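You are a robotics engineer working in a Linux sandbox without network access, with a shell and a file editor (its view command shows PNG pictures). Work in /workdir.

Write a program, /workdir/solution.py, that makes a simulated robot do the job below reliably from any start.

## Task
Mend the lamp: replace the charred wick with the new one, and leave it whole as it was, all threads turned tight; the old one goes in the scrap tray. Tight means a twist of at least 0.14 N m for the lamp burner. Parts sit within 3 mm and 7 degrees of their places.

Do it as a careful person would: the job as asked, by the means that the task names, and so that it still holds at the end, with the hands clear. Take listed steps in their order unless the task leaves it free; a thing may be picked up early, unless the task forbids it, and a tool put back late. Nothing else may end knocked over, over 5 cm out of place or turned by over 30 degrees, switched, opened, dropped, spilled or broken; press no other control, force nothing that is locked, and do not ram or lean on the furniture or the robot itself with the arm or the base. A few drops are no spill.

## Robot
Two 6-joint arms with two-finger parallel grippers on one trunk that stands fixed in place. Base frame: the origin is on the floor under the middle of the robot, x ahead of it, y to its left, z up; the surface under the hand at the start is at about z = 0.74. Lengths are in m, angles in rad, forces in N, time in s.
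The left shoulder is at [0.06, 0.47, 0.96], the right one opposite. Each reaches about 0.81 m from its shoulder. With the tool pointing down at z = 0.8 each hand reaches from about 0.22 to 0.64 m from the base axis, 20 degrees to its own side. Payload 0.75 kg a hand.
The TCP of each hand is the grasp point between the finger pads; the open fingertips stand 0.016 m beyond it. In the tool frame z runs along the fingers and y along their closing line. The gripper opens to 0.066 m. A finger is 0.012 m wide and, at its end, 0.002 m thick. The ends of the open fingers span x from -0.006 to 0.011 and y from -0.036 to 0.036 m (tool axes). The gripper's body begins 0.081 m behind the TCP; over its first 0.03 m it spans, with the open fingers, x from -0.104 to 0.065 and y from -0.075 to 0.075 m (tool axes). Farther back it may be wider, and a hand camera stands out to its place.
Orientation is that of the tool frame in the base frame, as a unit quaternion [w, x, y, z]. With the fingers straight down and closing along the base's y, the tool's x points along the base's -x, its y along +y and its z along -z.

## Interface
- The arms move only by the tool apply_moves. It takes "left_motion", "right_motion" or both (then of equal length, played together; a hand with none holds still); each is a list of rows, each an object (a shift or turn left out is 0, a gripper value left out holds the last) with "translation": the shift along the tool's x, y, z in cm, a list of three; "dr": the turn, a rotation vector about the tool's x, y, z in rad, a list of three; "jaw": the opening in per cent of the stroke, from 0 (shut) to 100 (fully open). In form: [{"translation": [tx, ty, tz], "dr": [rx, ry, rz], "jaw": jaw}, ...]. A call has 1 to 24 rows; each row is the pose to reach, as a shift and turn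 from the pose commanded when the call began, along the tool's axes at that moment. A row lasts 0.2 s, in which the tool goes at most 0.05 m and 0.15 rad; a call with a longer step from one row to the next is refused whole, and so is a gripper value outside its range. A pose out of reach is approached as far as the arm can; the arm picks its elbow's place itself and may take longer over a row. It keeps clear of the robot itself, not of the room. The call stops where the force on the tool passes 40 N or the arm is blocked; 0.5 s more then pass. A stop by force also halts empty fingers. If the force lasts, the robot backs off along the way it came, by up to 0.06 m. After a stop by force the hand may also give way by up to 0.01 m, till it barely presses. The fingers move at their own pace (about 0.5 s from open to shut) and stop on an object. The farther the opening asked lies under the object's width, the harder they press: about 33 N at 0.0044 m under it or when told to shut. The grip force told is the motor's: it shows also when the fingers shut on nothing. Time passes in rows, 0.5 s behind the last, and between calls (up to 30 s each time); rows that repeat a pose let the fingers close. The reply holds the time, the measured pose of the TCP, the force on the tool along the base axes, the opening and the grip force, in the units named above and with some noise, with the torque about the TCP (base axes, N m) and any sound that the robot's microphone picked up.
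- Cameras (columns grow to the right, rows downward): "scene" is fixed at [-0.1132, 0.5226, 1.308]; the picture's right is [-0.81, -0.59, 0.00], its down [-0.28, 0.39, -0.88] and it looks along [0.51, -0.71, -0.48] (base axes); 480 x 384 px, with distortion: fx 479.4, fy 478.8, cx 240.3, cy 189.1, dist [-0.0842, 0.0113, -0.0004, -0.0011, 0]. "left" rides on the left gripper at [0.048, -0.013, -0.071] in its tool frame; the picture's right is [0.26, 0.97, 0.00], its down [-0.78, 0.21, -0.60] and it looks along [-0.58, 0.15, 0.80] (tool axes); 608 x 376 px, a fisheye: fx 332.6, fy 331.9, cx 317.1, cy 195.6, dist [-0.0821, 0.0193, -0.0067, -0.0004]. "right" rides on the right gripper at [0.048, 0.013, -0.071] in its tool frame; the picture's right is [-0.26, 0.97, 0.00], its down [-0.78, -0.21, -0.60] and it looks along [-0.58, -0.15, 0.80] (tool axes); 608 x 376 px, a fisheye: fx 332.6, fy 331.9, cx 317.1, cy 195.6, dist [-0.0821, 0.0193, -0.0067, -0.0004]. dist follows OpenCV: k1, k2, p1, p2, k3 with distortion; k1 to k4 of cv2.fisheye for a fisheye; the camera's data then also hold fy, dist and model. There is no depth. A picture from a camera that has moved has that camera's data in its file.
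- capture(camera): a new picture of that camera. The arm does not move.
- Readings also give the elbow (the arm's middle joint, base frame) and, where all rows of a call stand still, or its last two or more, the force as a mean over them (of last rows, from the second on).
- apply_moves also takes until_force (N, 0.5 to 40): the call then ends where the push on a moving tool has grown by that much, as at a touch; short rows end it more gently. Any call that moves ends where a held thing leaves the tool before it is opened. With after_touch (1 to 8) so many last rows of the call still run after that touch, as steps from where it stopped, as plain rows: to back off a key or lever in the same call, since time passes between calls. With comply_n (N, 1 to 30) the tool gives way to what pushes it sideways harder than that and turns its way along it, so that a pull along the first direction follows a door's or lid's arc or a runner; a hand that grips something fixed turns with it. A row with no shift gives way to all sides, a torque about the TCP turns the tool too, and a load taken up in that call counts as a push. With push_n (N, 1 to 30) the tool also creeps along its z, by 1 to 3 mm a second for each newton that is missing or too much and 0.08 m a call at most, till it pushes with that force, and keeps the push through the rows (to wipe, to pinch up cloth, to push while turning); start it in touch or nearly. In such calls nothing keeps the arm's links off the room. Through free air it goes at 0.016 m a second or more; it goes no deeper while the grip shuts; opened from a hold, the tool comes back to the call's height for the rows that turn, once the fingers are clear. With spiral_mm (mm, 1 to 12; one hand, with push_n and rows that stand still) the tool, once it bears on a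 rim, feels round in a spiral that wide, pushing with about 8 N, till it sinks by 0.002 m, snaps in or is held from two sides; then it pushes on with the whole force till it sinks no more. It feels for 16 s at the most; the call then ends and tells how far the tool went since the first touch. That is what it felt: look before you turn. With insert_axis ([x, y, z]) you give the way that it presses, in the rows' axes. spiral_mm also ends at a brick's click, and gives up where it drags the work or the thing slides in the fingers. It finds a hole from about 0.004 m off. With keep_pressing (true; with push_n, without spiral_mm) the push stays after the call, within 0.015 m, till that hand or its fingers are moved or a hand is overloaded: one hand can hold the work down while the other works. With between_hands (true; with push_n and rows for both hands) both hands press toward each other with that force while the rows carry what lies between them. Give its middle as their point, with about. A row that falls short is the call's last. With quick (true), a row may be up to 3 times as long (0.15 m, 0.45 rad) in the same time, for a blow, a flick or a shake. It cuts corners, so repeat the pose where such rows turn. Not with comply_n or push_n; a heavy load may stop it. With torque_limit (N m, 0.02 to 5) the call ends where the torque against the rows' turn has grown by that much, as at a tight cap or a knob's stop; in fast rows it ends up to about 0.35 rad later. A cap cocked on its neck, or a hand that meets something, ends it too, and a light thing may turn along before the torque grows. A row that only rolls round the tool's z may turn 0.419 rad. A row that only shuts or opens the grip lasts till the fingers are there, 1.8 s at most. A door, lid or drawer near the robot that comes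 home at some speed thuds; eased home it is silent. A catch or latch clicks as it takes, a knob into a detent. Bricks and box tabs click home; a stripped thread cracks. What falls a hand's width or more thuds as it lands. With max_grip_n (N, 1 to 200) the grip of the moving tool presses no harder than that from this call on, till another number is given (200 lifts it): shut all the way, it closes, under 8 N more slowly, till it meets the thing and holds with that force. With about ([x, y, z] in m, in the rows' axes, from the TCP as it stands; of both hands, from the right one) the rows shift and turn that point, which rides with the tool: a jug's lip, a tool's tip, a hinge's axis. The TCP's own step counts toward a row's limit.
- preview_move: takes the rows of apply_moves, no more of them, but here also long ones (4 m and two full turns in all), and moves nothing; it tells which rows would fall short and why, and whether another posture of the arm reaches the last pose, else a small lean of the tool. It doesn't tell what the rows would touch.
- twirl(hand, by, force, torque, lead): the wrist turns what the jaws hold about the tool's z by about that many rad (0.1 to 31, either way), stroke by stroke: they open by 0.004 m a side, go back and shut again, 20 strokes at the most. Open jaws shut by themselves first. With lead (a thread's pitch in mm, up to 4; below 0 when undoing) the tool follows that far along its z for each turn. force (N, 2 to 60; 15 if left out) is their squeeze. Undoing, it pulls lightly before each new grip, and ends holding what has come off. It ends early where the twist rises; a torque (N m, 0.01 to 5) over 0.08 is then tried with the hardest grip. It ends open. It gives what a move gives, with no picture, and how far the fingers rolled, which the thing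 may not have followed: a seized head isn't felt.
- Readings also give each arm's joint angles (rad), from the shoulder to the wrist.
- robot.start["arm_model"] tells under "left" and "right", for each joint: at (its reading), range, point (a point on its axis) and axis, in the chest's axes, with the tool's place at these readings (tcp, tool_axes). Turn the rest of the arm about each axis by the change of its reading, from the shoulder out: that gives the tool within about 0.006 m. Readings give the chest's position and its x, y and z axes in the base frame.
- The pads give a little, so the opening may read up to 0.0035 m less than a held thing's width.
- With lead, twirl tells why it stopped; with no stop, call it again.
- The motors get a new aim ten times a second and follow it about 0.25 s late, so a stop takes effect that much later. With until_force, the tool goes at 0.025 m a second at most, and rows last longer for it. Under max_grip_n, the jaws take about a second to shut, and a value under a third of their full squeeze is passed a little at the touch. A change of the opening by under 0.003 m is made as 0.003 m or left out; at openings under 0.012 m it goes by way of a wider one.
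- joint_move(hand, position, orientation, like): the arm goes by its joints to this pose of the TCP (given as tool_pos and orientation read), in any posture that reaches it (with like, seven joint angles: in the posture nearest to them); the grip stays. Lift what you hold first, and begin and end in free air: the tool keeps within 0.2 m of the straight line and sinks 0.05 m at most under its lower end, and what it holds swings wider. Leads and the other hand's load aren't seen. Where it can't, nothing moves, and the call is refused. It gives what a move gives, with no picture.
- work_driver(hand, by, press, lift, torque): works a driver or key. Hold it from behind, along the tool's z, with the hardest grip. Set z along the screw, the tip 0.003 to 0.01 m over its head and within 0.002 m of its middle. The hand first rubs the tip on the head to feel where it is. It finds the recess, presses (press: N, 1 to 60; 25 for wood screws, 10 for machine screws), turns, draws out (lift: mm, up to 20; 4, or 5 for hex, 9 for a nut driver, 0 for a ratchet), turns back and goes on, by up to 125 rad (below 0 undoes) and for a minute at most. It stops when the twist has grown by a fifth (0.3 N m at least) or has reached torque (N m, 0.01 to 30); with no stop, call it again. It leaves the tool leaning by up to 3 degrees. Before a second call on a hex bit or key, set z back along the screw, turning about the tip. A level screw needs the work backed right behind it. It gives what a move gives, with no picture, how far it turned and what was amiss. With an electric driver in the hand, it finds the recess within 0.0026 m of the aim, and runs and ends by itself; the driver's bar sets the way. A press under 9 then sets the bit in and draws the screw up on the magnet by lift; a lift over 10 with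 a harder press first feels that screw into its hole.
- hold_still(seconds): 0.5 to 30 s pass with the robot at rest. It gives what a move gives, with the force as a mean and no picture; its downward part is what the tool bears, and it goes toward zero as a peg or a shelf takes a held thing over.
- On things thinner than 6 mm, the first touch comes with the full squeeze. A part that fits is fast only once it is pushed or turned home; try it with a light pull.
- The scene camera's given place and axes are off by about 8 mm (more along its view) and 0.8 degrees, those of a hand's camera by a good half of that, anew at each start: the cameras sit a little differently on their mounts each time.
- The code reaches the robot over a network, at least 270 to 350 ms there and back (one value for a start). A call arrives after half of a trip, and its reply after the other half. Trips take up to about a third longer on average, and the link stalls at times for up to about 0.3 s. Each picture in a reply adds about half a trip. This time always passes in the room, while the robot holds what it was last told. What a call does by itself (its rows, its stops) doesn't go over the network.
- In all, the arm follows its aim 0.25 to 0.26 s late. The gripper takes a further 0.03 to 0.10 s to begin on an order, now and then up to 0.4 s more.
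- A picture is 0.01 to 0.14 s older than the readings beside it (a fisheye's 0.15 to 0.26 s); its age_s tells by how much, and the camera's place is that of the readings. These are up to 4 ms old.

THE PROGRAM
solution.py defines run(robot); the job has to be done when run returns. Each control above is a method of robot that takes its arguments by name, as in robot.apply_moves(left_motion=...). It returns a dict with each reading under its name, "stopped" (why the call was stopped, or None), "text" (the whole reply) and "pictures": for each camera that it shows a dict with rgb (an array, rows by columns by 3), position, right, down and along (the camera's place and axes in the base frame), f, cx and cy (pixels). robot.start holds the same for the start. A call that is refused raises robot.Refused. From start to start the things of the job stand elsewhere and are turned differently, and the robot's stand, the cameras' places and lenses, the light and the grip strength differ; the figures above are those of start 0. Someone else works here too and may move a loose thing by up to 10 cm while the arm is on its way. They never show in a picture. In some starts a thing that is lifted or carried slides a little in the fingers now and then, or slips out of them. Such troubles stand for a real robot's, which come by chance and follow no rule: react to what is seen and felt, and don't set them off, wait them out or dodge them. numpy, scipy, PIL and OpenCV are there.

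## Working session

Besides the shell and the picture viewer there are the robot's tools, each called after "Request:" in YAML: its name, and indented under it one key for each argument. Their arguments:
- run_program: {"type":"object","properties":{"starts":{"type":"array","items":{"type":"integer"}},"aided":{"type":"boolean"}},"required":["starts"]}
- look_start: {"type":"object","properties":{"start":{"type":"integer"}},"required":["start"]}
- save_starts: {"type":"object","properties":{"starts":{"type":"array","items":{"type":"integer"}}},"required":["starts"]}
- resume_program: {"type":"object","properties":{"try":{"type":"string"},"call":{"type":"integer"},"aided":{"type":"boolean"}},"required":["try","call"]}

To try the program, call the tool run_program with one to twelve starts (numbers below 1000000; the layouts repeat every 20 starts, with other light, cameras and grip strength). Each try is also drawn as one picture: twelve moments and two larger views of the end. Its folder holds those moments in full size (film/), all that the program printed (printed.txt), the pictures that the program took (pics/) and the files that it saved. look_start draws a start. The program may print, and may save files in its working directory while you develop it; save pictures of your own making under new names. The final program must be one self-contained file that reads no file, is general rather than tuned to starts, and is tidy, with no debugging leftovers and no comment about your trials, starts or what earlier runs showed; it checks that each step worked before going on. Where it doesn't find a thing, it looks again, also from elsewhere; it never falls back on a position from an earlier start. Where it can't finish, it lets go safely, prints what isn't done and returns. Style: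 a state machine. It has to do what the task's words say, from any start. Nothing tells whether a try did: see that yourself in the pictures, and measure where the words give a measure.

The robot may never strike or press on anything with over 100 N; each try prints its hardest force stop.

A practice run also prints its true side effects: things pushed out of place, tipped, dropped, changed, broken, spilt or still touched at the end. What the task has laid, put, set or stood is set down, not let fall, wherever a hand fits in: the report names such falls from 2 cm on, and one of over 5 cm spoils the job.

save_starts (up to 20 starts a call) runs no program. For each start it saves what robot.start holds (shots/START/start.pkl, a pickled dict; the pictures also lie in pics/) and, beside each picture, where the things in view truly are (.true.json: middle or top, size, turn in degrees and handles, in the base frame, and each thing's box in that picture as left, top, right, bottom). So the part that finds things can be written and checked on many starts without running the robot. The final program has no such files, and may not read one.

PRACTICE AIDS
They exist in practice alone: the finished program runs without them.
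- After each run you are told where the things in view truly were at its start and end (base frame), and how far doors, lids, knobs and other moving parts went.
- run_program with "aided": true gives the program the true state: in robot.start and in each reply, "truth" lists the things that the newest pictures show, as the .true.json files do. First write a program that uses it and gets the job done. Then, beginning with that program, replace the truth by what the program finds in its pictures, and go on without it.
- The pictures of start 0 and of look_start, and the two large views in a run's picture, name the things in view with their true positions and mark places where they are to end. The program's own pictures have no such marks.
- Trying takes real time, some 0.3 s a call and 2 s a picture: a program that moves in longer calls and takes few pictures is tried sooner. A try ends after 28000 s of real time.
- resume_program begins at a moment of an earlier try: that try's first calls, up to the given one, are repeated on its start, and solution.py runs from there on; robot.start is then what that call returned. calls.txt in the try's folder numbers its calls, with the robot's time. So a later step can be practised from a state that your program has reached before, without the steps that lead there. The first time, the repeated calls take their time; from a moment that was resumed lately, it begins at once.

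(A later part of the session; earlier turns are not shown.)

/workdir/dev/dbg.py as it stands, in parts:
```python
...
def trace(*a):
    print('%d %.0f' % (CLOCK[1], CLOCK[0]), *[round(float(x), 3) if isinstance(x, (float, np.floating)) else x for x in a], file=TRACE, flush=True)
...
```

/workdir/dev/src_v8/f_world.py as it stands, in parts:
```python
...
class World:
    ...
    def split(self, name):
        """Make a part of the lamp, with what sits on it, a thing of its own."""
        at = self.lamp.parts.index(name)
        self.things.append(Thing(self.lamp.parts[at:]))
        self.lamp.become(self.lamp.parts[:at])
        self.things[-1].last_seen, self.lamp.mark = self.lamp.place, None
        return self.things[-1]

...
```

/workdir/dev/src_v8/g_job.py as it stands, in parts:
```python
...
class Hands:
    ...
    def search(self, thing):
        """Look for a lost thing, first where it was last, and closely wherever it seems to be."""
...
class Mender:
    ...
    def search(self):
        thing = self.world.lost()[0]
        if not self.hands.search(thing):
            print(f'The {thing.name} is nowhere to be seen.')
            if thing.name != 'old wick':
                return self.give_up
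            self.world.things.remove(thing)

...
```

View /workdir/view/a.png

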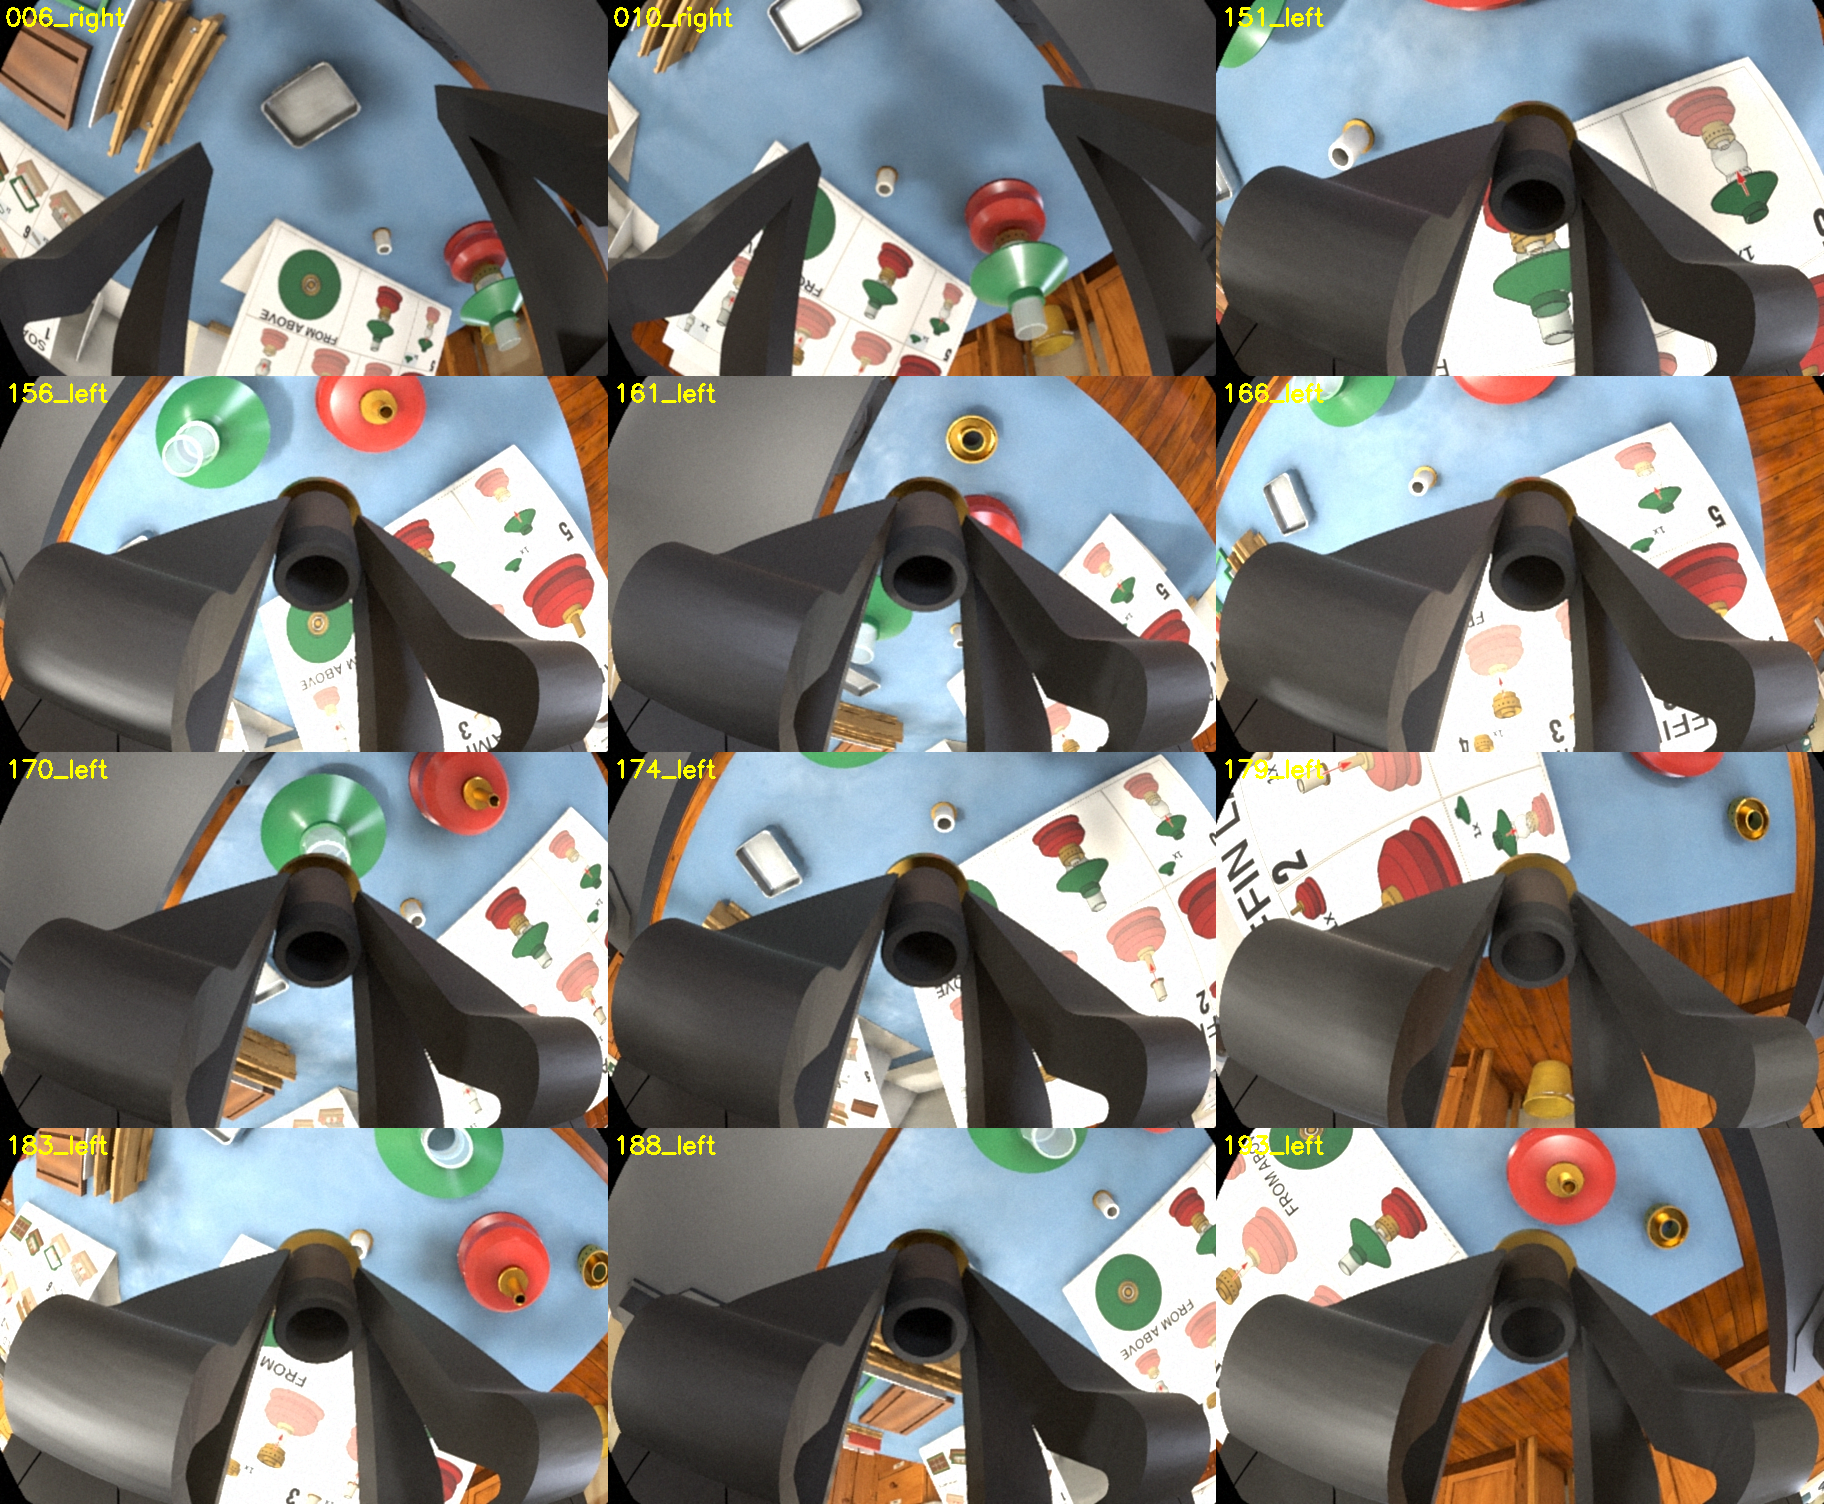

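```bash
cd /workdir && python3 build.py dev && cat src/c_view.py && sed -n 1,136p src/b_shapes.py
```

```text
2006 lines


# ---------------------------------------------------------------- pictures

# A finger in mm in the tool frame, y counted from its pad: three edges to calibrate on (each
# with its number of points and the side on which the finger lies), and two hulls that hold it.
FINGER_EDGES = [((7.77, -0.07, 16), (-2.02, -0.07, 16), np.linspace(0.2, 0.8, 8), 1),
                ((-2.02, -0.07, 16), (-22.2, 5.56, -40), np.linspace(0.04, 1, 36), 1),
                ((7.77, 2.11, 16), (15.04, 17.67, -20), np.linspace(0.04, 1, 30), -1)]
FINGER_HULLS = [
    [(7.8, 0, 16), (-2, 0, 16), (7.8, 2.2, 16), (-2, 2.2, 16), (-22.2, 5.6, -40), (15, 17.7, -20),
     (19, 26, -40), (19, 3, -40), (-22, 26, -40)],
    [(x, y, z) for x, z in ((14, -25), (26, -38), (30, -50), (-28, -55), (-22, -40))
     for y in (3, 30)]]


def on_finger(points_mm, width, side):
    return (np.array(points_mm) / 1000 + [0, width / 2, 0]) * [1, side, 1]


def sample(image, pixels):
    """The image's values at pixels, an array of shape (rows, columns, 2)."""
    return cv2.remap(image, pixels.astype(np.float32), None, cv2.INTER_LINEAR,
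                     borderMode=cv2.BORDER_REPLICATE)


def best_peak(offsets, strength, weight):
    """For each row of strength, where its local peak of most weight lies, and its index."""
    peaks = np.zeros(strength.shape, bool)
    peaks[:, 1:-1] = (strength[:, 1:-1] >= strength[:, :-2]) & (strength[:, 1:-1] > strength[:, 2:])
    rows = np.arange(len(strength))
    i = np.clip(np.argmax(np.where(peaks, weight, -1), 1), 1, len(offsets) - 2)
    a, b, c = (strength[rows, i + k] for k in (-1, 0, 1))
    fraction = np.clip(0.5 * (a - c) / np.minimum(a - 2 * b + c, -1e-6), -1, 1)
    return offsets[i] + 0.5 * fraction, (rows, i), peaks[rows, i]


class View:
    """A hand camera's picture. Points and rays are in the tool frame."""

    def __init__(self, picture, mount, width):
        self.image = np.asarray(picture['rgb'], np.float32)
        self.mount, self.width = mount, width
        self.focal = np.array([picture['f'], picture['fy']])
        self.centre = np.array([picture['cx'], picture['cy']])
        self.lens = np.r_[np.array(picture['dist'])[::-1], 1]
        self.usable = np.zeros(self.image.shape[:2], np.uint8)
        cv2.circle(self.usable, tuple(int(c) for c in self.centre), int(0.94 * picture['f']), 1, -1)
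        self.usable[:3], self.usable[-3:], self.usable[:, :3], self.usable[:, -3:] = 0, 0, 0, 0
        for side in (-1, 1):
            for hull in FINGER_HULLS:
                corners = on_finger(hull, width, side)
                share = np.linspace(0, 1, 8)[:, None, None, None]
                self.hide((share * corners + (1 - share) * corners[:, None]).reshape(-1, 3))

    def hide(self, points):
        """Leave out the part of the picture that the points span."""
        hull = cv2.convexHull(np.round(self.project(points)).astype(np.int32))
        cv2.fillConvexPoly(self.usable, hull, 0)
        cv2.polylines(self.usable, [hull], True, 0, 7)

    def hide_shape(self, shape, T):
        for band in shape.bands():
            self.hide(mapped(T, band))

    def index(self, pixels):
        """Rows and columns of the pixels, kept within the picture."""
        ij = np.clip(np.round(pixels).astype(int), 0, np.array(self.usable.shape[::-1]) - 1)
        return ij[..., 1], ij[..., 0]

    def free_ray(self):
        """The line of sight through the widest free part of the picture's upper, nearer half."""
        room = cv2.distanceTransform(self.usable, cv2.DIST_L2, 5)
        return self.rays(np.array(cv2.minMaxLoc(room[:160])[3]))

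    def bent(self, angle):
        return angle * np.polyval(self.lens, angle * angle)

    def project(self, points):
        p = mapped(inv(self.mount), points)
        r = np.hypot(p[..., 0], p[..., 1]) + 1e-12
        scale = self.bent(np.minimum(np.arctan2(r, p[..., 2]), 1.4)) / r
        return p[..., :2] * scale[..., None] * self.focal + self.centre

    def rays(self, pixels):
        m = (pixels - self.centre) / self.focal
        r = np.linalg.norm(m, axis=-1, keepdims=True) + 1e-12
        angles = np.linspace(0, 1.3, 300)
        angle = np.interp(r, self.bent(angles), angles)
        return np.concatenate([m * np.sin(angle) / r, np.cos(angle)], -1) @ self.mount[:3, :3].T

    def project_edges(self, points, tangents):
        """Pixels and normals in the picture of points on edges."""
        pixels = self.project(points)
        return pixels, unit(self.project(points + 1e-4 * tangents) - pixels)[:, ::-1] * [1, -1]

    def edge_motion(self, points, normals, pivot):
        """How edge points move across their edges as they are nudged about pivot."""
        pixels = self.project(points)
        push = np.stack([((self.project(points + 1e-6 * e) - pixels) * normals).sum(1) / 1e-6
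                         for e in np.eye(3)], 1)
        return np.hstack([push, np.cross(points - pivot, push)])

    def across(self, pixels, normals, reach):
        """Offsets along the normals, and the colours a pixel before and behind each."""
        offsets = np.arange(-reach - 1, reach + 1.01, 0.5)
        line = pixels[:, None] + offsets[:, None] * normals[:, None]
        aside = 1.2 * normals[:, None, ::-1] * [-1, 1]
        colours = sum(sample(self.image, line + k * aside) for k in (-1, 0, 1)) / 3
        return offsets[2:-2], colours[:, :-4], colours[:, 4:]


class Sight(View):
    """A view with the posture of the arm that took it."""

    def __init__(self, arm, reply):
        super().__init__(reply['pictures'][arm.name], arm.mount, arm.width)
        self.arm, self.q = arm, arm.q

    @property
    def tool(self):
        return self.arm.forward(self.q + self.arm.error)[0]


def calibrate_mount(picture, mount, width):
    """The camera's true pose on the hand, from where it sees the edges of the fingers."""
    points, tangents = [], []
    for side in (-1, 1):
        for a, b, shares, sense in FINGER_EDGES:
            a, b = on_finger([a, b], width, side)
            points += list(a + shares[:, None] * (b - a))
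            tangents += [-side * sense * unit(b - a)] * len(shares)
    points, tangents = np.array(points), np.array(tangents)
    view = View(picture, mount, width)
    dark = ((view.image.max(-1) < 110) & (np.ptp(view.image, axis=-1) < 25)).astype(np.float32)
    normals = view.project_edges(points, tangents)[1]
    rng, shift = np.random.default_rng(0), np.zeros(3)
    for spread, blur in ((0.005, 3), (0.0015, 1.5), (0.0005, 1)):
        soft, step = cv2.GaussianBlur(dark, (0, 0), blur), 1.5 * blur * normals
        shifts = shift + spread * rng.normal(size=(3000, 3))
        pixels = view.project(points - shifts[:, None])
        shift = shifts[(sample(soft, pixels - step) - sample(soft, pixels + step)).sum(1).argmax()]
    change, prior = np.r_[shift, 0, 0, 0], np.diag(np.repeat([0.004, 0.005], 3) ** -2)
    for reach, spread in ((8, 4), (5, 3), (4, 2), (3, 2), (3, 2)):
        view.mount = nudged(mount, change)
        pixels, normals = view.project_edges(points, tangents)
        offsets, inner, outer = view.across(pixels, normals, reach)
        strength = (np.linalg.norm(outer - inner, axis=-1) * (inner.max(-1) < 130)
                    * (outer.sum(-1) > inner.sum(-1) - 10))
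        miss, at, found = best_peak(offsets, strength, np.minimum(strength, 60)
                                    * np.exp(-0.5 * (offsets / spread) ** 2))
        weight = 4 * found * (strength[at] > 20) / (1 + (4 * miss / spread) ** 2)
        motion = -view.edge_motion(points, normals, view.mount[:3, 3])
        change += np.linalg.solve(motion.T * weight @ motion + prior,
                                  motion.T @ (weight * miss) - prior @ change)
    return nudged(mount, change)


# ---------------------------------------------------------------- measuring by edges

Fit = namedtuple('Fit', 'pose information support')


def log_colour(colours):
    logs = np.log(colours + 15.0)
    return logs - 0.75 * logs.mean(-1, keepdims=True)


def expected_edges(view, shape, T):
    """Pixels, normals, colour steps and motion of the edges that shape shows at pose T."""
    eye = mapped(inv(T), view.mount[:3, 3])
    step = 3 * np.linalg.norm(eye - shape.height / 2 * UP) / view.focal[0]
    points, tangents = shape.outline(eye, step)
    points = mapped(T, points)
    pixels, normals = view.project_edges(points, tangents @ T[:3, :3].T)
    seen = view.usable[view.index(pixels)] > 0
    points, pixels, normals = points[seen], pixels[seen], normals[seen]
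    before, behind = (shape.cast(eye, view.rays(pixels + k * normals) @ T[:3, :3])[1]
                      for k in (-1.2, 1.2))
    steps = log_colour(COLOURS[behind]) - log_colour(COLOURS[before])
    return pixels, normals, steps, view.edge_motion(points, normals, T[:3, 3])


def edge_evidence(view, pixels, normals, steps, reach):
    """Along each normal: offsets, contrast, and how well it suits the expected edge (0 to 1)."""
    offsets, a, b = view.across(pixels, normals, reach)
    contrast = np.linalg.norm(b - a, axis=-1)
    relative = contrast / ((a + b).mean(-1) / 2 + 40)
    likeness = (unit(log_colour(b) - log_colour(a)) * unit(steps)[:, None]).sum(-1)
    likeness = np.where(steps.any(1)[:, None], np.clip(2 * likeness, 0, 1), 0.6)
    return offsets, contrast, likeness * relative ** 2 / (relative ** 2 + 0.04)


def measure(view, shape, guess, covariance):
    """Fit the shape's outline to the picture, starting at guess. Its support is 0 to 1."""
    rng, prior = np.random.default_rng(0), np.linalg.inv(covariance)
    change, unseen = np.zeros(6), Fit(guess, None, 0.0)
    for scale in (1.0, 0.1):
        edges = expected_edges(view, shape, nudged(guess, change))
        if len(edges[0]) < 30:
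            return unseen
        some = rng.permutation(len(edges[0]))[:400]
        pixels, normals, steps, motion = (e[some] for e in edges)
        search, best = scale * covariance, np.zeros(6)
        spread = np.sqrt((motion @ search * motion).sum(1).mean())
        offsets, _, evidence = edge_evidence(view, pixels, normals, steps,
                                             int(np.clip(3.5 * spread, 6, 50)))
        for count in [1500] + [600] * 6:
            spread = np.sqrt((motion @ search * motion).sum(1).mean())
            soft = gaussian_filter1d(evidence, max(1.0, 0.5 * spread), axis=1)
            soft[:, [0, -1]] = 0
            tries = best + rng.normal(size=(count, 6)) @ np.linalg.cholesky(search).T
            at = np.clip(np.round(2 * (tries @ motion.T - offsets[0])), 0, len(offsets) - 1)
            score = (soft[np.arange(len(pixels)), at.astype(int)].mean(1)
                     - 0.002 * ((change + tries) @ prior * (change + tries)).sum(1))
            elite = tries[np.argsort(-score)[:25]]
            best, search = elite[:8].mean(0), 1.5 * np.cov(elite.T) + 0.1 * search
        change += best
    for spread in (2.0, 1.5, 1.0, 1.0):
        pixels, normals, steps, motion = expected_edges(view, shape, nudged(guess, change))
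        if len(pixels) < 30:
            return unseen
        offsets, contrast, evidence = edge_evidence(view, pixels, normals, steps, 4)
        miss, at, found = best_peak(offsets, contrast,
                                    evidence * np.exp(-0.5 * (offsets / spread) ** 2))
        weight = found * evidence[at] / (1 + (2 * miss / spread) ** 2)
        information = motion.T * weight @ motion / 4
        change += np.linalg.solve(information + prior,
                                  motion.T @ (weight * miss) / 4 - prior @ change)
    return Fit(nudged(guess, change), information, weight.mean())


# ---------------------------------------------------------------- the things' shapes

TABLE, RED, GREEN, BRASS, WHITE, CHAR, GLASS, STEEL = range(8)
COLOURS = np.array([(115, 135, 165), (170, 50, 45), (60, 130, 70), (150, 105, 30),
                    (220, 215, 205), (45, 40, 40), (180, 180, 175), (180, 180, 180)])


def wick_profile(cloth):
    return [(7.4, 0, BRASS, 0), (14, 0, BRASS, 1), (14, 3.1, BRASS, 1), (10.5, 3.1, cloth, 1),
            (10.5, 31, cloth, 1), (9.6, 32, cloth, 0), (7.4, 32, cloth, 1), (7.4, 0, cloth, 0)]


# Corners of each part's section: radius and height in mm, the material from there on, and
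# whether the corner shows as an edge.
PROFILES = {
    'foot': [(0, 0, RED, 0), (56, 0, RED, 1), (56, 5.8, RED, 1), (44.3, 11.9, RED, 0),
             (52, 21.9, RED, 1), (52, 37.9, RED, 1), (42, 49, RED, 1), (16.9, 53.4, BRASS, 0),
             (16.9, 60.8, BRASS, 1), (15.4, 62, BRASS, 0), (6.6, 62, BRASS, 0),
             (6.6, 92, BRASS, 1), (5.4, 92, BRASS, 1), (5.4, 62, BRASS, 0), (0, 62, BRASS, 0)],
    'old wick': wick_profile(CHAR),
    'new wick': wick_profile(WHITE),
    'burner': [(17.5, 0, BRASS, 0), (21, 0, BRASS, 1), (21, 11.9, BRASS, 0), (26, 11.9, BRASS, 1),
               (26, 29.1, BRASS, 1), (25, 29.1, BRASS, 0), (22.8, 27, BRASS, 1),
               (22.8, 15, BRASS, 0), (13, 15, BRASS, 0), (13, 33, BRASS, 1), (11.1, 33, BRASS, 1),
               (11.1, 11.8, BRASS, 1), (17.5, 11, BRASS, 0), (17.5, 0, BRASS, 0)],
    'chimney': [(19, 0, GLASS, 0), (22, 0, GLASS, 1), (22, 18.5, GLASS, 0), (28.8, 35, GLASS, 0),
                (28.8, 47, GLASS, 0), (17.2, 72, GLASS, 0), (22, 72, GLASS, 0),
                (22, 75.3, GLASS, 0), (17.1, 75.3, GLASS, 0), (17.1, 126, GLASS, 1),
                (14.5, 126, GLASS, 1), (14.5, 0, GLASS, 0)],
    'shade': [(57, 0, GREEN, 0), (59, 0, GREEN, 1), (59, 2.65, GREEN, 1), (20.9, 30.2, GREEN, 1),
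              (20.9, 42, GREEN, 1), (17.9, 42, GREEN, 1), (17.9, 28.3, GREEN, 1),
              (57, 0, GREEN, 0)],
}
# Height of each part's underside over the table in the whole lamp.
SEATS = {'foot': 0.0, 'old wick': 0.062, 'new wick': 0.062, 'burner': 0.054, 'chimney': 0.069,
         'shade': 0.119}
THREAD, LEAD = 0.004, 0.002 / TURN  # the burner's thread: its length, and its rise per rad


def middle_of(shape, T):
    return mapped(T, shape.height / 2 * UP)


class Round:
    """Turned parts, put together as in the lamp but for a rise of the burner or the shade.

    The parts in among hide them and form their background, but add nothing to the outline.
    """
    sure = 0.2                      # support of a fit from which on the shape counts as seen
    upright = [pose()]

    def __init__(self, parts, rise=0.0, among=()):
        seats = {part: seat + rise * (part in ('burner', 'shade')) for part, seat in SEATS.items()}
        self.seats, rows = {part: seat - seats[parts[0]] for part, seat in seats.items()}, []
        for part in [*parts, *among]:
            corners = np.array(PROFILES[part])[:, :2] / 1000 + (0, self.seats[part])
            for a, b, (_, _, material, sharp) in zip(corners, corners[1:], PROFILES[part]):
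                rows.append((a, b, material, sharp, part in parts))
        self.start, self.end, self.material, self.sharp, self.own = map(np.array, zip(*rows))
        self.along = unit(self.end - self.start)
        self.normal = self.along[:, ::-1] * [1, -1]
        self.level = (self.normal * self.start).sum(1)
        self.low = np.minimum(self.start, self.end) - 1e-6
        self.high = np.maximum(self.start, self.end) + 1e-6
        self.radius, self.height = self.high.max(0)
        self.section = np.vstack([self.start, (self.start + self.end) / 2])

    def toppled(self):
        """Poses other than upright in which the shape can rest on the origin."""
        found, middle = [], self.height / 2
        corners = np.vstack([self.start, self.start * [-1, 1]]) - (0, middle)
        hull = ConvexHull(corners)
        for (nr, nz, depth), ends in zip(hull.equations, corners[hull.simplices]):
            along = ends @ (-nz, nr)
            if nr > -1e-6 and nz > -0.99 and along.min() < 0.004 > -along.max():
                T = pose(-depth * UP, rot([0, np.arctan2(nr, -nz), 0]))
                turns = np.arange(12 if nr > 0.01 else 1) * TURN / 12
                found += [spun(T, turn) @ pose(-middle * UP) for turn in turns]
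        return found

    def span(self, T):
        """The heights of the shape's lowest and highest point at pose T."""
        r, z = self.section.T * [[np.sin(lean(T))], [np.cos(lean(T))]]
        return T[2, 3] + (z - r).min(), T[2, 3] + (z + r).max()

    def cast(self, eye, rays):
        """How far each ray goes till it meets the shape, and the material there."""
        nr, nz = self.normal.T
        k, dz = self.level - nz * eye[2], rays[:, 2:] * nz
        a = nr ** 2 * (rays[:, :2] ** 2).sum(1)[:, None] - dz ** 2
        b = nr ** 2 * (rays[:, :2] @ eye[:2])[:, None] + k * dz
        c = nr ** 2 * (eye[:2] @ eye[:2]) - k ** 2
        square = np.where(np.abs(nr) < 1e-6, 0, b * b - a * c)
        root, a = np.sqrt(np.maximum(square, 0)), np.where(np.abs(a) < 1e-12, 1e-12, a)
        reach = np.full(a.shape, np.inf)
        for t in ((-b - root) / a, (-b + root) / a):
            z = eye[2] + t * rays[:, 2:]
            r = np.hypot(eye[0] + t * rays[:, :1], eye[1] + t * rays[:, 1:2])
            hit = ((square >= 0) & (t > 0) & (z >= self.low[:, 1]) & (z <= self.high[:, 1])
                   & (r >= self.low[:, 0]) & (r <= self.high[:, 0]))
            reach = np.minimum(reach, np.where(hit, t, np.inf))
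        nearest = reach.min(1)
        return nearest, np.where(np.isfinite(nearest), self.material[reach.argmin(1)], TABLE)

    def outline(self, eye, step):
        """Points and tangents of the rims and silhouette lines that can be seen from eye."""
        marks = []
        for i in np.flatnonzero(self.sharp * self.own):
            count = max(16, int(TURN * self.start[i, 0] / step))
            marks += [(i, 0, TURN * k / count, 1) for k in range(count)]
        off_axis, bearing = np.hypot(eye[0], eye[1]), np.arctan2(eye[1], eye[0])
        for i, (nr, nz) in enumerate(self.normal):
            k = self.level[i] - nz * eye[2]
            if self.own[i] and nr > 0.05 and abs(k) < nr * off_axis:
                half = np.arccos(k / (nr * off_axis))
                length = np.linalg.norm(self.end[i] - self.start[i])
                count = int(length * off_axis / np.linalg.norm(eye) / step)
                marks += [(i, (j + 0.5) / count, bearing + side * half, 0)
                          for j in range(count) for side in (-1, 1)]
        i, share, angle, rim = np.array(marks).T
        i, rim = i.astype(int), rim[:, None] > 0
        section = self.start[i] + share[:, None] * (self.end - self.start)[i]
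        out = np.stack([np.cos(angle), np.sin(angle), 0 * angle], 1)
        points = section[:, :1] * out + section[:, 1:] * UP
        slope = self.along[i, :1] * out + self.along[i, 1:] * UP
        sight = points + np.where(rim, 0, 1e-4) * out - eye
        seen = self.cast(eye, unit(sight))[0] > np.linalg.norm(sight, axis=1) - 4e-4
        return points[seen], np.where(rim, np.cross(UP, out), slope)[seen]

    def bands(self):
        """For each stretch of the section, points on the two circles that bound it."""
        angle = np.linspace(0, TURN, 36, endpoint=False)
        ring = np.stack([np.cos(angle), np.sin(angle), 0 * angle], 1)
        return [np.vstack([r * ring + z * UP for r, z in ends])
```

Request:
run_program:
  starts: [124]
  aided: true

```text
start 124: the program ran to its end; ended at 840 s after 462 calls; force stops 0; side effects: none; picture: runs/039_start124/film.png
truly, at the start (base frame, m): new wick middle [0.432, -0.034, 0.756], turned 172.0 degrees; lamp chimney middle [0.36, 0.12, 0.872], turned -90.0 degrees; lamp shade middle [0.36, 0.12, 0.88], turned -90.0 degrees; lamp burner middle [0.36, 0.12, 0.81], turned -90.0 degrees; lamp scrap top [0.325, -0.235, 0.744], turned -19.0 degrees; paraffin lamp foot middle [0.36, 0.12, 0.786], turned -90.0 degrees; scrap tray middle [0.325, -0.235, 0.751], turned -19.0 degrees; leaflet middle [0.595, 0.032, 0.873], turned -92.0 degrees; mould side middle [0.39, -0.368, 0.773], turned 180.0 degrees; mould side middle [0.39, -0.412, 0.773], turned 180.0 degrees
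truly, at the end (base frame, m): new wick middle [0.361, 0.12, 0.818], turned 175.0 degrees; lamp chimney middle [0.361, 0.121, 0.872], turned -89.0 degrees; lamp shade middle [0.36, 0.121, 0.88], turned -89.0 degrees; lamp burner middle [0.36, 0.12, 0.81], turned -180.0 degrees; charred wick middle [0.32, -0.223, 0.76], turned 8.0 degrees; lamp scrap top [0.325, -0.235, 0.744], turned -19.0 degrees; mould side middle [0.39, -0.412, 0.773], turned 180.0 degrees; mould side middle [0.39, -0.368, 0.773], turned 180.0 degrees; long divider middle [0.39, -0.459, 0.77], turned 0.0 degrees; scrap tray middle [0.325, -0.235, 0.751], turned -19.0 degrees; clamping frame middle [0.302, -0.63, 0.757], turned -90.0 degrees; mould base middle [0.47, -0.63, 0.748], turned -90.0 degrees; paraffin lamp foot middle [0.36, 0.12, 0.786], turned -91.0 degrees
scrap_old_wick: the tray is not where it was
scrap_old_wick: the tray is not where it was
The lamp is mended.
```

```bash
cd /workdir && grep -n "tray\|STATE\|TROUBLE\|put down\|pick" runs/039_start124/trace.txt | cut -c1-200 | head -70
```

```text
1:0 0 STATE first_look
9:0 0   spotted tray 0.613 0.0 [ 317.86 -232.14] [ 325. -235.]
10:0 0   spotted tray 0.59 0.0 [ 353.57 -225.  ] [ 325. -235.]
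11:0 0   spotted tray 0.522 0.055 [525.   246.43] [ 325. -235.]
16:0 0   spotted tray 0.872 0.755 [ 310.71 -232.14] [ 325. -235.]
17:0 0   spotted tray 0.645 0.109 [ 317.86 -253.57] [ 325. -235.]
18:0 0   spotted tray 0.631 0.047 [ 353.57 -232.14] [ 325. -235.]
19:0 0   seen r tray 0.755 moved [-0.3  -0.54] res [ 0.    0.03 -0.02] [-0.01 -0.09] err [-14.59   2.32] mark 2
20:0 0 STATE survey
26:4 14   spotted tray 0.961 0.742 [ 317.86 -239.29] [ 325. -235.]
27:4 14   spotted tray 0.726 0.345 [ 296.43 -239.29] [ 325. -235.]
28:4 14   spotted tray 0.656 0.072 [ 296.43 -217.86] [ 325. -235.]
29:4 14   seen r tray 0.742 moved [3.91 1.17] res [ 0.15 -0.08 -0.36] [-0.08  0.43] err [-3.23 -3.12] mark 2
37:7 20   spotted tray 0.651 0.122 [ 339.29 -217.86] [ 325. -235.]
38:7 20   spotted tray 0.647 0.809 [ 325.   -232.14] [ 325. -235.]
39:7 20   spotted tray 0.625 0.091 [ 353.57 -232.14] [ 325. -235.]
40:7 20   seen r tray 0.809 moved [-2.17 -6.02] res [-0.34  0.12  0.31] [0.51 0.11] err [-2.17 -3.17] mark 2
48:11 30   spotted tray 0.715 0.169 [ 346.43 -232.14] [ 325. -235.]
49:11 30   spotted tray 0.63 0.0 [ 346.43 -253.57] [ 325. -235.]
50:11 30   spotted tray 0.624 0.456 [532.14 225.  ] [ 325. -235.]
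51:11 30   seen l tray 0.456 moved [  3.17 -19.2 ] res [ 0.52 -0.22 -0.47] [-0.2   0.93] err [210.31 440.8 ] mark 3
52:14 37   spotted tray 0.543 0.348 [496.43 196.43] [ 325. -235.]
53:14 37   spotted tray 0.527 0.069 [503.57 217.86] [ 325. -235.]
54:14 37 STATE move_chimney
56:18 45 pick chimney left pitch, yaw [0. 0.] of [ 0.  -1.6]
63:28 58 put down chimney [ 0.28 -0.02  0.74] yaw 0.0
70:39 74 STATE take_off_burner
103:100 175 STATE set_aside
104:100 175 put down burner [0.29 0.23 0.74] yaw 0.0
115:115 195 STATE scrap_old_wick
117:119 201 pick old wick left pitch, yaw [0. 0.] of [ 0.  -1.6]
128:135 224   not seen tray 0.203
129:135 224 TROUBLE the tray is not where it was foot [360. 120. 740.] y-90.0 t0 foot [360. 120. 740.] t0 | old wick [452.  99. 851.] t0 | new wick [432. -34. 740.] t0 | burner [285. 229. 740.] t0 | c
130:135 224 STATE recover
131:135 224 STATE search
133:139 234   hint tray 0.521 [510.71 246.43] [ 325. -235.]
134:139 234   hint tray 0.43 [482.14  96.43] [ 325. -235.]
135:139 234   hint tray 0.412 [475.   146.43] [ 325. -235.]
137:142 242   hint tray 0.664 [ 289.29 -225.  ] [ 325. -235.]
138:142 242   hint tray 0.633 [ 275.   -210.71] [ 325. -235.]
139:142 242   hint tray 0.522 [ 310.71 -253.57] [ 325. -235.]
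141:146 254   hint tray 0.548 [482.14 210.71] [ 325. -235.]
142:146 254   hint tray 0.538 [503.57 196.43] [ 325. -235.]
143:146 254   hint tray 0.505 [ 410.71 -132.14] [ 325. -235.]
145:150 266   hint tray 0.869 [ 317.86 -232.14] [ 325. -235.]
146:150 266   hint tray 0.748 [ 296.43 -232.14] [ 325. -235.]
147:150 266   hint tray 0.606 [ 325.   -253.57] [ 325. -235.]
149:153 274   hint tray 0.471 [ 375.   -239.29] [ 325. -235.]
150:153 274   hint tray 0.454 [ 353.57 -253.57] [ 325. -235.]
151:153 274   hint tray 0.443 [489.29 239.29] [ 325. -235.]
153:157 288   hint tray 0.416 [503.57 189.29] [ 325. -235.]
154:157 288   hint tray 0.4 [503.57 210.71] [ 325. -235.]
155:157 288   hint tray 0.343 [503.57 125.  ] [ 325. -235.]
157:161 300   hint tray 0.51 [ 489.29 -196.43] [ 325. -235.]
158:161 300   hint tray 0.481 [ 475. -175.] [ 325. -235.]
159:161 300   hint tray 0.474 [ 503.57 -167.86] [ 325. -235.]
161:165 311   hint tray 0.483 [ 453.57 -139.29] [ 325. -235.]
162:165 311   hint tray 0.477 [453.57 -39.29] [ 325. -235.]
163:165 311   hint tray 0.445 [ 482.14 -175.  ] [ 325. -235.]
165:169 323   hint tray 0.406 [517.86 117.86] [ 325. -235.]
166:169 323   hint tray 0.394 [482.14  89.29] [ 325. -235.]
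167:169 323   hint tray 0.365 [189.29 182.14] [ 325. -235.]
169:173 333   hint tray 0.614 [ 510.71 -153.57] [ 325. -235.]
170:173 333   hint tray 0.44 [167.86  32.14] [ 325. -235.]
171:173 333   hint tray 0.426 [ 532.14 -375.  ] [ 325. -235.]
173:178 349   hint tray 0.898 [ 325.   -239.29] [ 325. -235.]
174:178 349   hint tray 0.747 [ 353.57 -239.29] [ 325. -235.]
175:178 349   hint tray 0.712 [ 296.43 -239.29] [ 325. -235.]
177:183 364   hint tray 0.854 [ 325.   -239.29] [ 325. -235.]
178:183 364   hint tray 0.656 [ 296.43 -246.43] [ 325. -235.]
```

```bash
cd /workdir && awk 'NR>176 && NR<262' runs/039_start124/trace.txt | grep -v "settle\|in hand" | cut -c1-230; ls runs/039_start124/pics | grep png | tr '\n' ' '
```

```text
183 364   hint tray 0.854 [ 325.   -239.29] [ 325. -235.]
183 364   hint tray 0.656 [ 296.43 -246.43] [ 325. -235.]
183 364   hint tray 0.642 [ 296.43 -225.  ] [ 325. -235.]
186 373   hint tray 0.723 [ 303.57 -239.29] [ 325. -235.]
186 373   hint tray 0.487 [ 625.   -196.43] [ 325. -235.]
186 373   hint tray 0.486 [ 603.57 -196.43] [ 325. -235.]
193 391   stance tray 0 0.71 0.475 0.338 [ 296.43 -232.14] [ 325. -235.]
193 391   stance tray 0 0.71 0.456 0.332 [ 296.43 -232.14] [ 325. -235.]
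193 391   stance tray 0 0.71 0.382 0.239 [ 296.43 -232.14] [ 325. -235.]
193 391   seen l tray 0.338 moved [ 14.63 -10.72] res [-1.41  3.56  2.89] [ 0.73 -0.98] err [-13.94  -7.87] mark 8
193 391 STATE scrap_old_wick
193 391 put down old wick [0.37 0.   0.74] yaw 1.2
198 406   lower 5.0 height 0.273 off [-1.41  1.04 -1.58] lift 2.5 foot [360. 120. 740.] y-90.0 t0
199 407   lower 3.0 height -0.417 off [-0.97  0.35  0.69] lift 5.9 foot [360. 120. 740.] y-90.0 t0
200 408   lower 3.0 height -0.386 off [-0.82  0.17  3.72] lift 7.4 foot [360. 120. 740.] y-90.0 t0
204 412   seen l old wick 0.55 moved [-0.22 -0.04] res [ 0.04  0.04 -0.25] [ 0.02 -0.03] err [ 1.77 -2.85] mark 9
210 430   seen r old wick 0.519 moved [-1.26 -0.39] res [ 0.01  0.18 -0.59] [ 0.4  -0.04] err [ 0.51 -3.23] mark 9
210 430 pick old wick right pitch, yaw [ 0.  -0.8] of [ 0.  -1.6]
214 436   seen r old wick 0.512 moved [ 0.8  -0.12] res [-0.07  0.02 -0.01] [ 0.15 -0.01] err [ 1.31 -3.36] mark 9
214 436   hover miss [ 0.06  0.27 -0.67] [ 0.01  0.2  -0.49]
217 442 closed old wick 0.019 [-0.54 -1.16 -2.85] [ 0.25  0.21 -1.62] lift 0.3 foot [360. 120. 740.] y-90.0 t0
218 443 lifted old wick foot [360. 120. 740.] y-90.0 t0
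223 453   seen r tray 0.408 moved [10.04 26.55] res [ 1.65 -0.39 -2.85] [-0.03 -1.73] err [-3.9  18.68] mark 10
227 460   seen r tray 0.494 moved [-3.47 -7.88] res [-0.14  0.03  1.64] [0.44 0.45] err [-7.37 10.8 ] mark 10
227 460   hover miss [ 1.78  9.22 -0.19] [-0.46 -0.53 -0.14]
230 464   seen r tray 0.529 moved [0.36 0.26] res [0.06 0.12 1.23] [-0.08  0.09] err [-7.01 11.06] mark 10
230 464   hover miss [-0.12  1.    0.  ] [-0.51  0.14 -0.49]
232 468   lower 5.0 height 6.156 off [ 0.99 -0.34  0.19] lift 2.8 foot [360. 120. 740.] y-90.0 t0
233 469   lower 3.0 height 3.351 off [ 0.99 -0.43  0.38] lift 3.4 foot [360. 120. 740.] y-90.0 t0
234 470   lower 3.0 height 1.999 off [ 1.   -0.34  2.04] lift 9.6 foot [360. 120. 740.] y-90.0 t0
235 471   lower 3.0 height 1.891 off [ 1.14 -0.2   4.94] lift 16.0 foot [360. 120. 740.] y-90.0 t0
239 474   seen r old wick 0.532 moved [-1.33 -1.02] res [ 0.24  0.13 -1.64] [0.26 0.04] err [-2.12 -2.18] mark 11
239 474 scrapped foot [360. 120. 740.] t0 | old wick [ 320. -223.  744.] t0 | new wick [432. -34. 740.] t0 | burner [285. 229. 740.] t0 | chimney [275. -14. 740.] t0 | shade [275. -14. 790.] t0 | tray [ 325. -235.  740.] t0
242 480   not seen tray 0.319
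242 480 TROUBLE the tray is not where it was foot [360. 120. 740.] y-90.0 t0 foot [360. 120. 740.] t0 | old wick [ 320. -223.  744.] t0 | new wick [432. -34. 740.] t0 | burner [285. 229. 740.] t0 | chimney [275. -14. 740.] t0 | sh
242 480 STATE recover
245 484 STATE search
249 490   hint tray 0.899 [ 317.86 -239.29] [ 325. -235.]
255 502   stance tray 0 0.894 0.562 0.248 [ 317.86 -239.29] [ 325. -235.]
255 502   stance tray 0 0.894 0.724 0.569 [ 317.86 -239.29] [ 325. -235.]
255 502   stance tray 0 0.894 0.727 0.566 [ 317.86 -239.29] [ 325. -235.]
255 502   stance tray 0 0.625 0.342 0.26 [ 353.57 -253.57] [ 325. -235.]
255 502   stance tray 0 0.623 0.406 0.264 [ 296.43 -232.14] [ 325. -235.]
255 502   seen r tray 0.569 moved [4.12 3.62] res [-0.31 -0.18 -0.  ] [0.72 0.33] err [-3.02 -0.67] mark 12
255 502 STATE fit_new_wick
262 521   seen l new wick 0.512 moved [-1.16  0.23] res [0.   0.23 0.16] [ 0.03 -0.43] err [-1.07 -5.4 ] mark 1
262 521 pick new wick left pitch, yaw [0.26 0.  ] of [ 0.26 -1.6 ]
272 536   seen l new wick 0.537 moved [ 0.54 -0.84] res [0.05 0.02 0.55] [0.06 0.04] err [-0.53 -6.24] mark 1
272 536   hover miss [-0.5  -0.07  1.6 ] [0.23 0.14 0.28]
275 541 closed new wick 0.02 [0.31 0.85 0.08] [-0.06  0.73 -0.71] lift -1.7 foot [360. 120. 740.] y-90.0 t0
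276 542 lifted new wick foot [360. 120. 740.] y-90.0 t0
280 550   seen l foot 0.423 moved [-1.49 -1.2 ] res [-0.04  0.08 -0.23] [ 0.15 -0.14] err [ 1.17 -5.14] mark 13
296 574   seen l foot 0.45 moved [ 0.22 -0.37] res [ 0.2  -0.27  0.07] [-0.18  0.27] err [ 1.39 -5.51] mark 13
296 574   hover miss [-0.27  0.58  0.68] [ 0.14 -0.08 -0.21]
296 574 insert new wick yaw 0.0 foot [360. 120. 740.] y-90.0 t0 | new [ 0.  1. 35.] t1
297 576   lower 10.0 height 86.169 off [ 0.73 -0.05 -0.58] lift 4.1 foot [360. 120. 740.] y-90.0 t0 | new [ 0.  1. 24.] t0
298 577   lower 5.0 height 80.92 off [ 0.88 -0.25 -0.8 ] lift 2.5 foot [360. 120. 740.] y-90.0 t0 | new [ 0.  0. 19.] t0
299 578   lower 5.0 height 76.785 off [1.13 0.05 0.05] lift 3.4 foot [360. 120. 740.] y-90.0 t0 | new [ 0.  0. 15.] t0
300 579   lower 5.0 height 71.932 off [0.82 0.01 0.16] lift 3.6 foot [360. 120. 740.] y-90.0 t0 | new [ 0.  0. 10.] t1
301 581   lower 5.0 height 66.565 off [ 1.    0.15 -0.2 ] lift 2.8 foot [360. 120. 740.] y-90.0 t0 | new [0. 0. 5.] t1
000_left.png 000_right.png 000_scene.png 006_right.png 010_right.png 015_left.png 020_left.png 025_left.png 030_left.png 037_left.png 040_left.png 050_left.png 056_left.png 064_left.png 079_left.png 097_left.png 116_left.png 123_left.png 125_left.png 127_left.png 142_left.png 146_left.png 153_left.png 159_left.png 161_left.png 164_left.png 169_left.png 172_left.png 177_left.png 182_left.png 186_left.png 190_left.png 195_left.png 200_left.png 204_left.png 209_left.png 215_left.png 220_left.png 224_left.png 227_left.png 232_left.png 235_left.png 244_left.png 250_right.png 255_right.png 260_right.png 264_right.png 269_right.png 272_right.png 281_right.png 284_right.png 292_right.png 295_right.png 298_right.png 306_left.png 316_left.png 322_left.png 325_left.png 342_left.png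 354_left.png 358_left.png 363_left.png 368_left.png 371_left.png 372_left.png 376_left.png 387_left.png 391_left.png 396_left.png 399_left.png 421_left.png 443_left.png 464_left.png 468_left.png 481_left.png 486_left.png 489_left.png 497_left.png 509_left.png 513_right.png 514_right.png 
```

```bash
cd /workdir && cat > dev/spots.py <<'EOF'
# spots.py : merits of true and false finds in the survey, and supports of tray sightings
import glob,re,numpy as np
num=r'-?\d+\.?\d*'
true={};false={};tray=[]
for d in sorted(glob.glob('runs/0*')):
    if int(d[5:8])<19: continue
    try: L=open(d+'/trace.txt').read().splitlines()
    except OSError: continue
    best={}
    for l in L:
        m=re.search(r'spotted (foot|new wick|tray) (.*)',l)
        if m and 'nan' not in l:
            s,u,x,y,X,Y=map(float,re.findall(num,m[2])); sure=0.35 if m[1]=='tray' else 0.2
            if u>sure and s+u>0.55+1.5*sure:
                if np.hypot(x-X,y-Y)<45: best[m[1]]=max(best.get(m[1],0),s+u)
                else: false.setdefault(m[1],[]).append((d[5:],s,u))
        m=re.search(r'seen . tray (\S+) .*err \[(.*?)\]',l)
        if m and 'nan' not in l: tray.append((float(m[1]),np.hypot(*map(float,m[2].split())),d[5:]))
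        if 'not seen tray' in l: print(d,l)
    for k,v in best.items(): true.setdefault(k,[]).append(v)
for k in true: print(k,len(true[k]),'best true merit',np.percentile(true[k],[0,5,50,100]).round(2),'false',false.get(k))
print(len(tray)); print([(a,round(b),c) for a,b,c in sorted(tray)[:25]])
EOF
python3 dev/spots.py; ls shots | wc -l
```

```text
20Traceback (most recent call last):
  File "/workdir/dev/spots.py", line 13, in <module>
    s,u,x,y,X,Y=map(float,re.findall(num,m[2])); sure=0.35 if m[1]=='tray' else 0.2
    ^^^^^^^^^^^
ValueError: too many values to unpack (expected 6)
```

```bash
cd /workdir && sed -i "s/s,u,x,y,X,Y=map(float,re.findall(num,m\[2\]))/v=list(map(float,re.findall(num,m[2]))); s,u=v[:2]; x,y,X,Y=v[-4:]/" dev/spots.py && python3 dev/spots.py | cut -c1-900
```

```text
runs/019_start25 0 0   not seen tray 0.41
runs/019_start29 0 0   not seen tray 0.375
runs/019_start32 199 319   not seen tray 0.434
runs/019_start33 187 323   not seen tray 0.431
runs/019_start33 193 335   not seen tray 0.427
runs/019_start33 196 340   not seen tray 0.374
runs/019_start33 202 351   not seen tray 0.448
runs/019_start33 205 357   not seen tray 0.437
runs/019_start33 246 424   not seen tray 0.44
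runs/019_start33 252 435   not seen tray 0.447
runs/019_start33 261 450   not seen tray 0.379
runs/019_start33 267 462   not seen tray 0.394
runs/019_start33 274 473   not seen tray 0.327
runs/019_start33 322 550   not seen tray 0.444
runs/019_start33 335 574   not seen tray 0.43
runs/019_start33 347 598   not seen tray 0.429
runs/019_start33 356 612   not seen tray 0.375
runs/019_start33 419 708   not seen tray 0.447
runs/019_start33 425 720   not seen tray 0.397
runs/019_start33 428 725   not seen tray 0.376
runs/019_start33 434 736   not seen tray 0.419
runs/019_start33 437 742   not seen tray 0.413
runs/019_start38 147 246   not seen tray 0.345
runs/019_start38 166 278   not seen tray 0.269
runs/019_start38 188 317   not seen tray 0.316
runs/019_start38 242 399   not seen tray 0.301
runs/019_start38 263 434   not seen tray 0.31
runs/019_start38 276 455   not seen tray 0.302
runs/019_start38 315 516   not seen tray 0.29
runs/019_start38 334 548   not seen tray 0.323
runs/019_start39 11 36   not seen tray 0.417
runs/022_start44 149 274   not seen tray 0.314
runs/022_start44 177 339   not seen tray 0.294
runs/022_start44 186 361   not seen tray 0.268
runs/030_start82 211 358   not seen tray 0.138
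runs/030_start82 509 867   not seen tray 0.132
runs/030_start83 169 296   not seen tray 0.076
runs/030_start84 181 309   not seen tray 0.237
runs/030_start85 165 280   not seen tray 0.171
runs/030_start85 511 857   not seen tray 0.096
runs/039_start124 135 224   not seen tray 0.203
runs/039_start124 242 480   not seen tray 0.319
new wick 46 best true merit [0.86 0.86 1.34 1.46] false [('025_start62', 0.653, 0.212), ('029_start79', 0.644, 0.24)]
foot 32 best true merit [0.86 0.95 1.15 1.33] false [('029_start72', 0.582, 0.405)]
tray 30 best true merit [1.36 1.58 1.7  1.84] false [('025_start60', 0.622, 0.484), ('025_start60', 0.582, 0.529), ('025_start64', 0.616, 0.545), ('030_start84', 0.611, 0.546), ('039_start124', 0.624, 0.456)]
371
[(0.338, 16, '039_start124'), (0.354, 6, '029_start72'), (0.379, 15, '029_start75'), (0.399, 12, '029_start81'), (0.408, 19, '039_start124'), (0.44, 9, '030_start86'), (0.449, 1, '029_start79'), (0.453, 13, '029_start81'), (0.454, 1, '030_start83'), (0.456, 488, '039_start124'), (0.458, 11, '035_start115'), (0.458, 15, '019_start33'), (0.462, 11, '019_start38'), (0.463, 5, '025_start65'), (0.464, 13, '019_start38'), (0.465, 3, '029_start78'), (0.469, 7, '035_start115'), (0.472, 4, '025_start71'), (0.472, 6, '019_start39'), (0.476, 8, '035_start115'), (0.476, 10, '029_start79'), (0.477, 9, '035_start115'), (0.479, 3, '025_start71'), (0.481, 11, '019_start38'), (0.485, 1, '019_start33')]
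```

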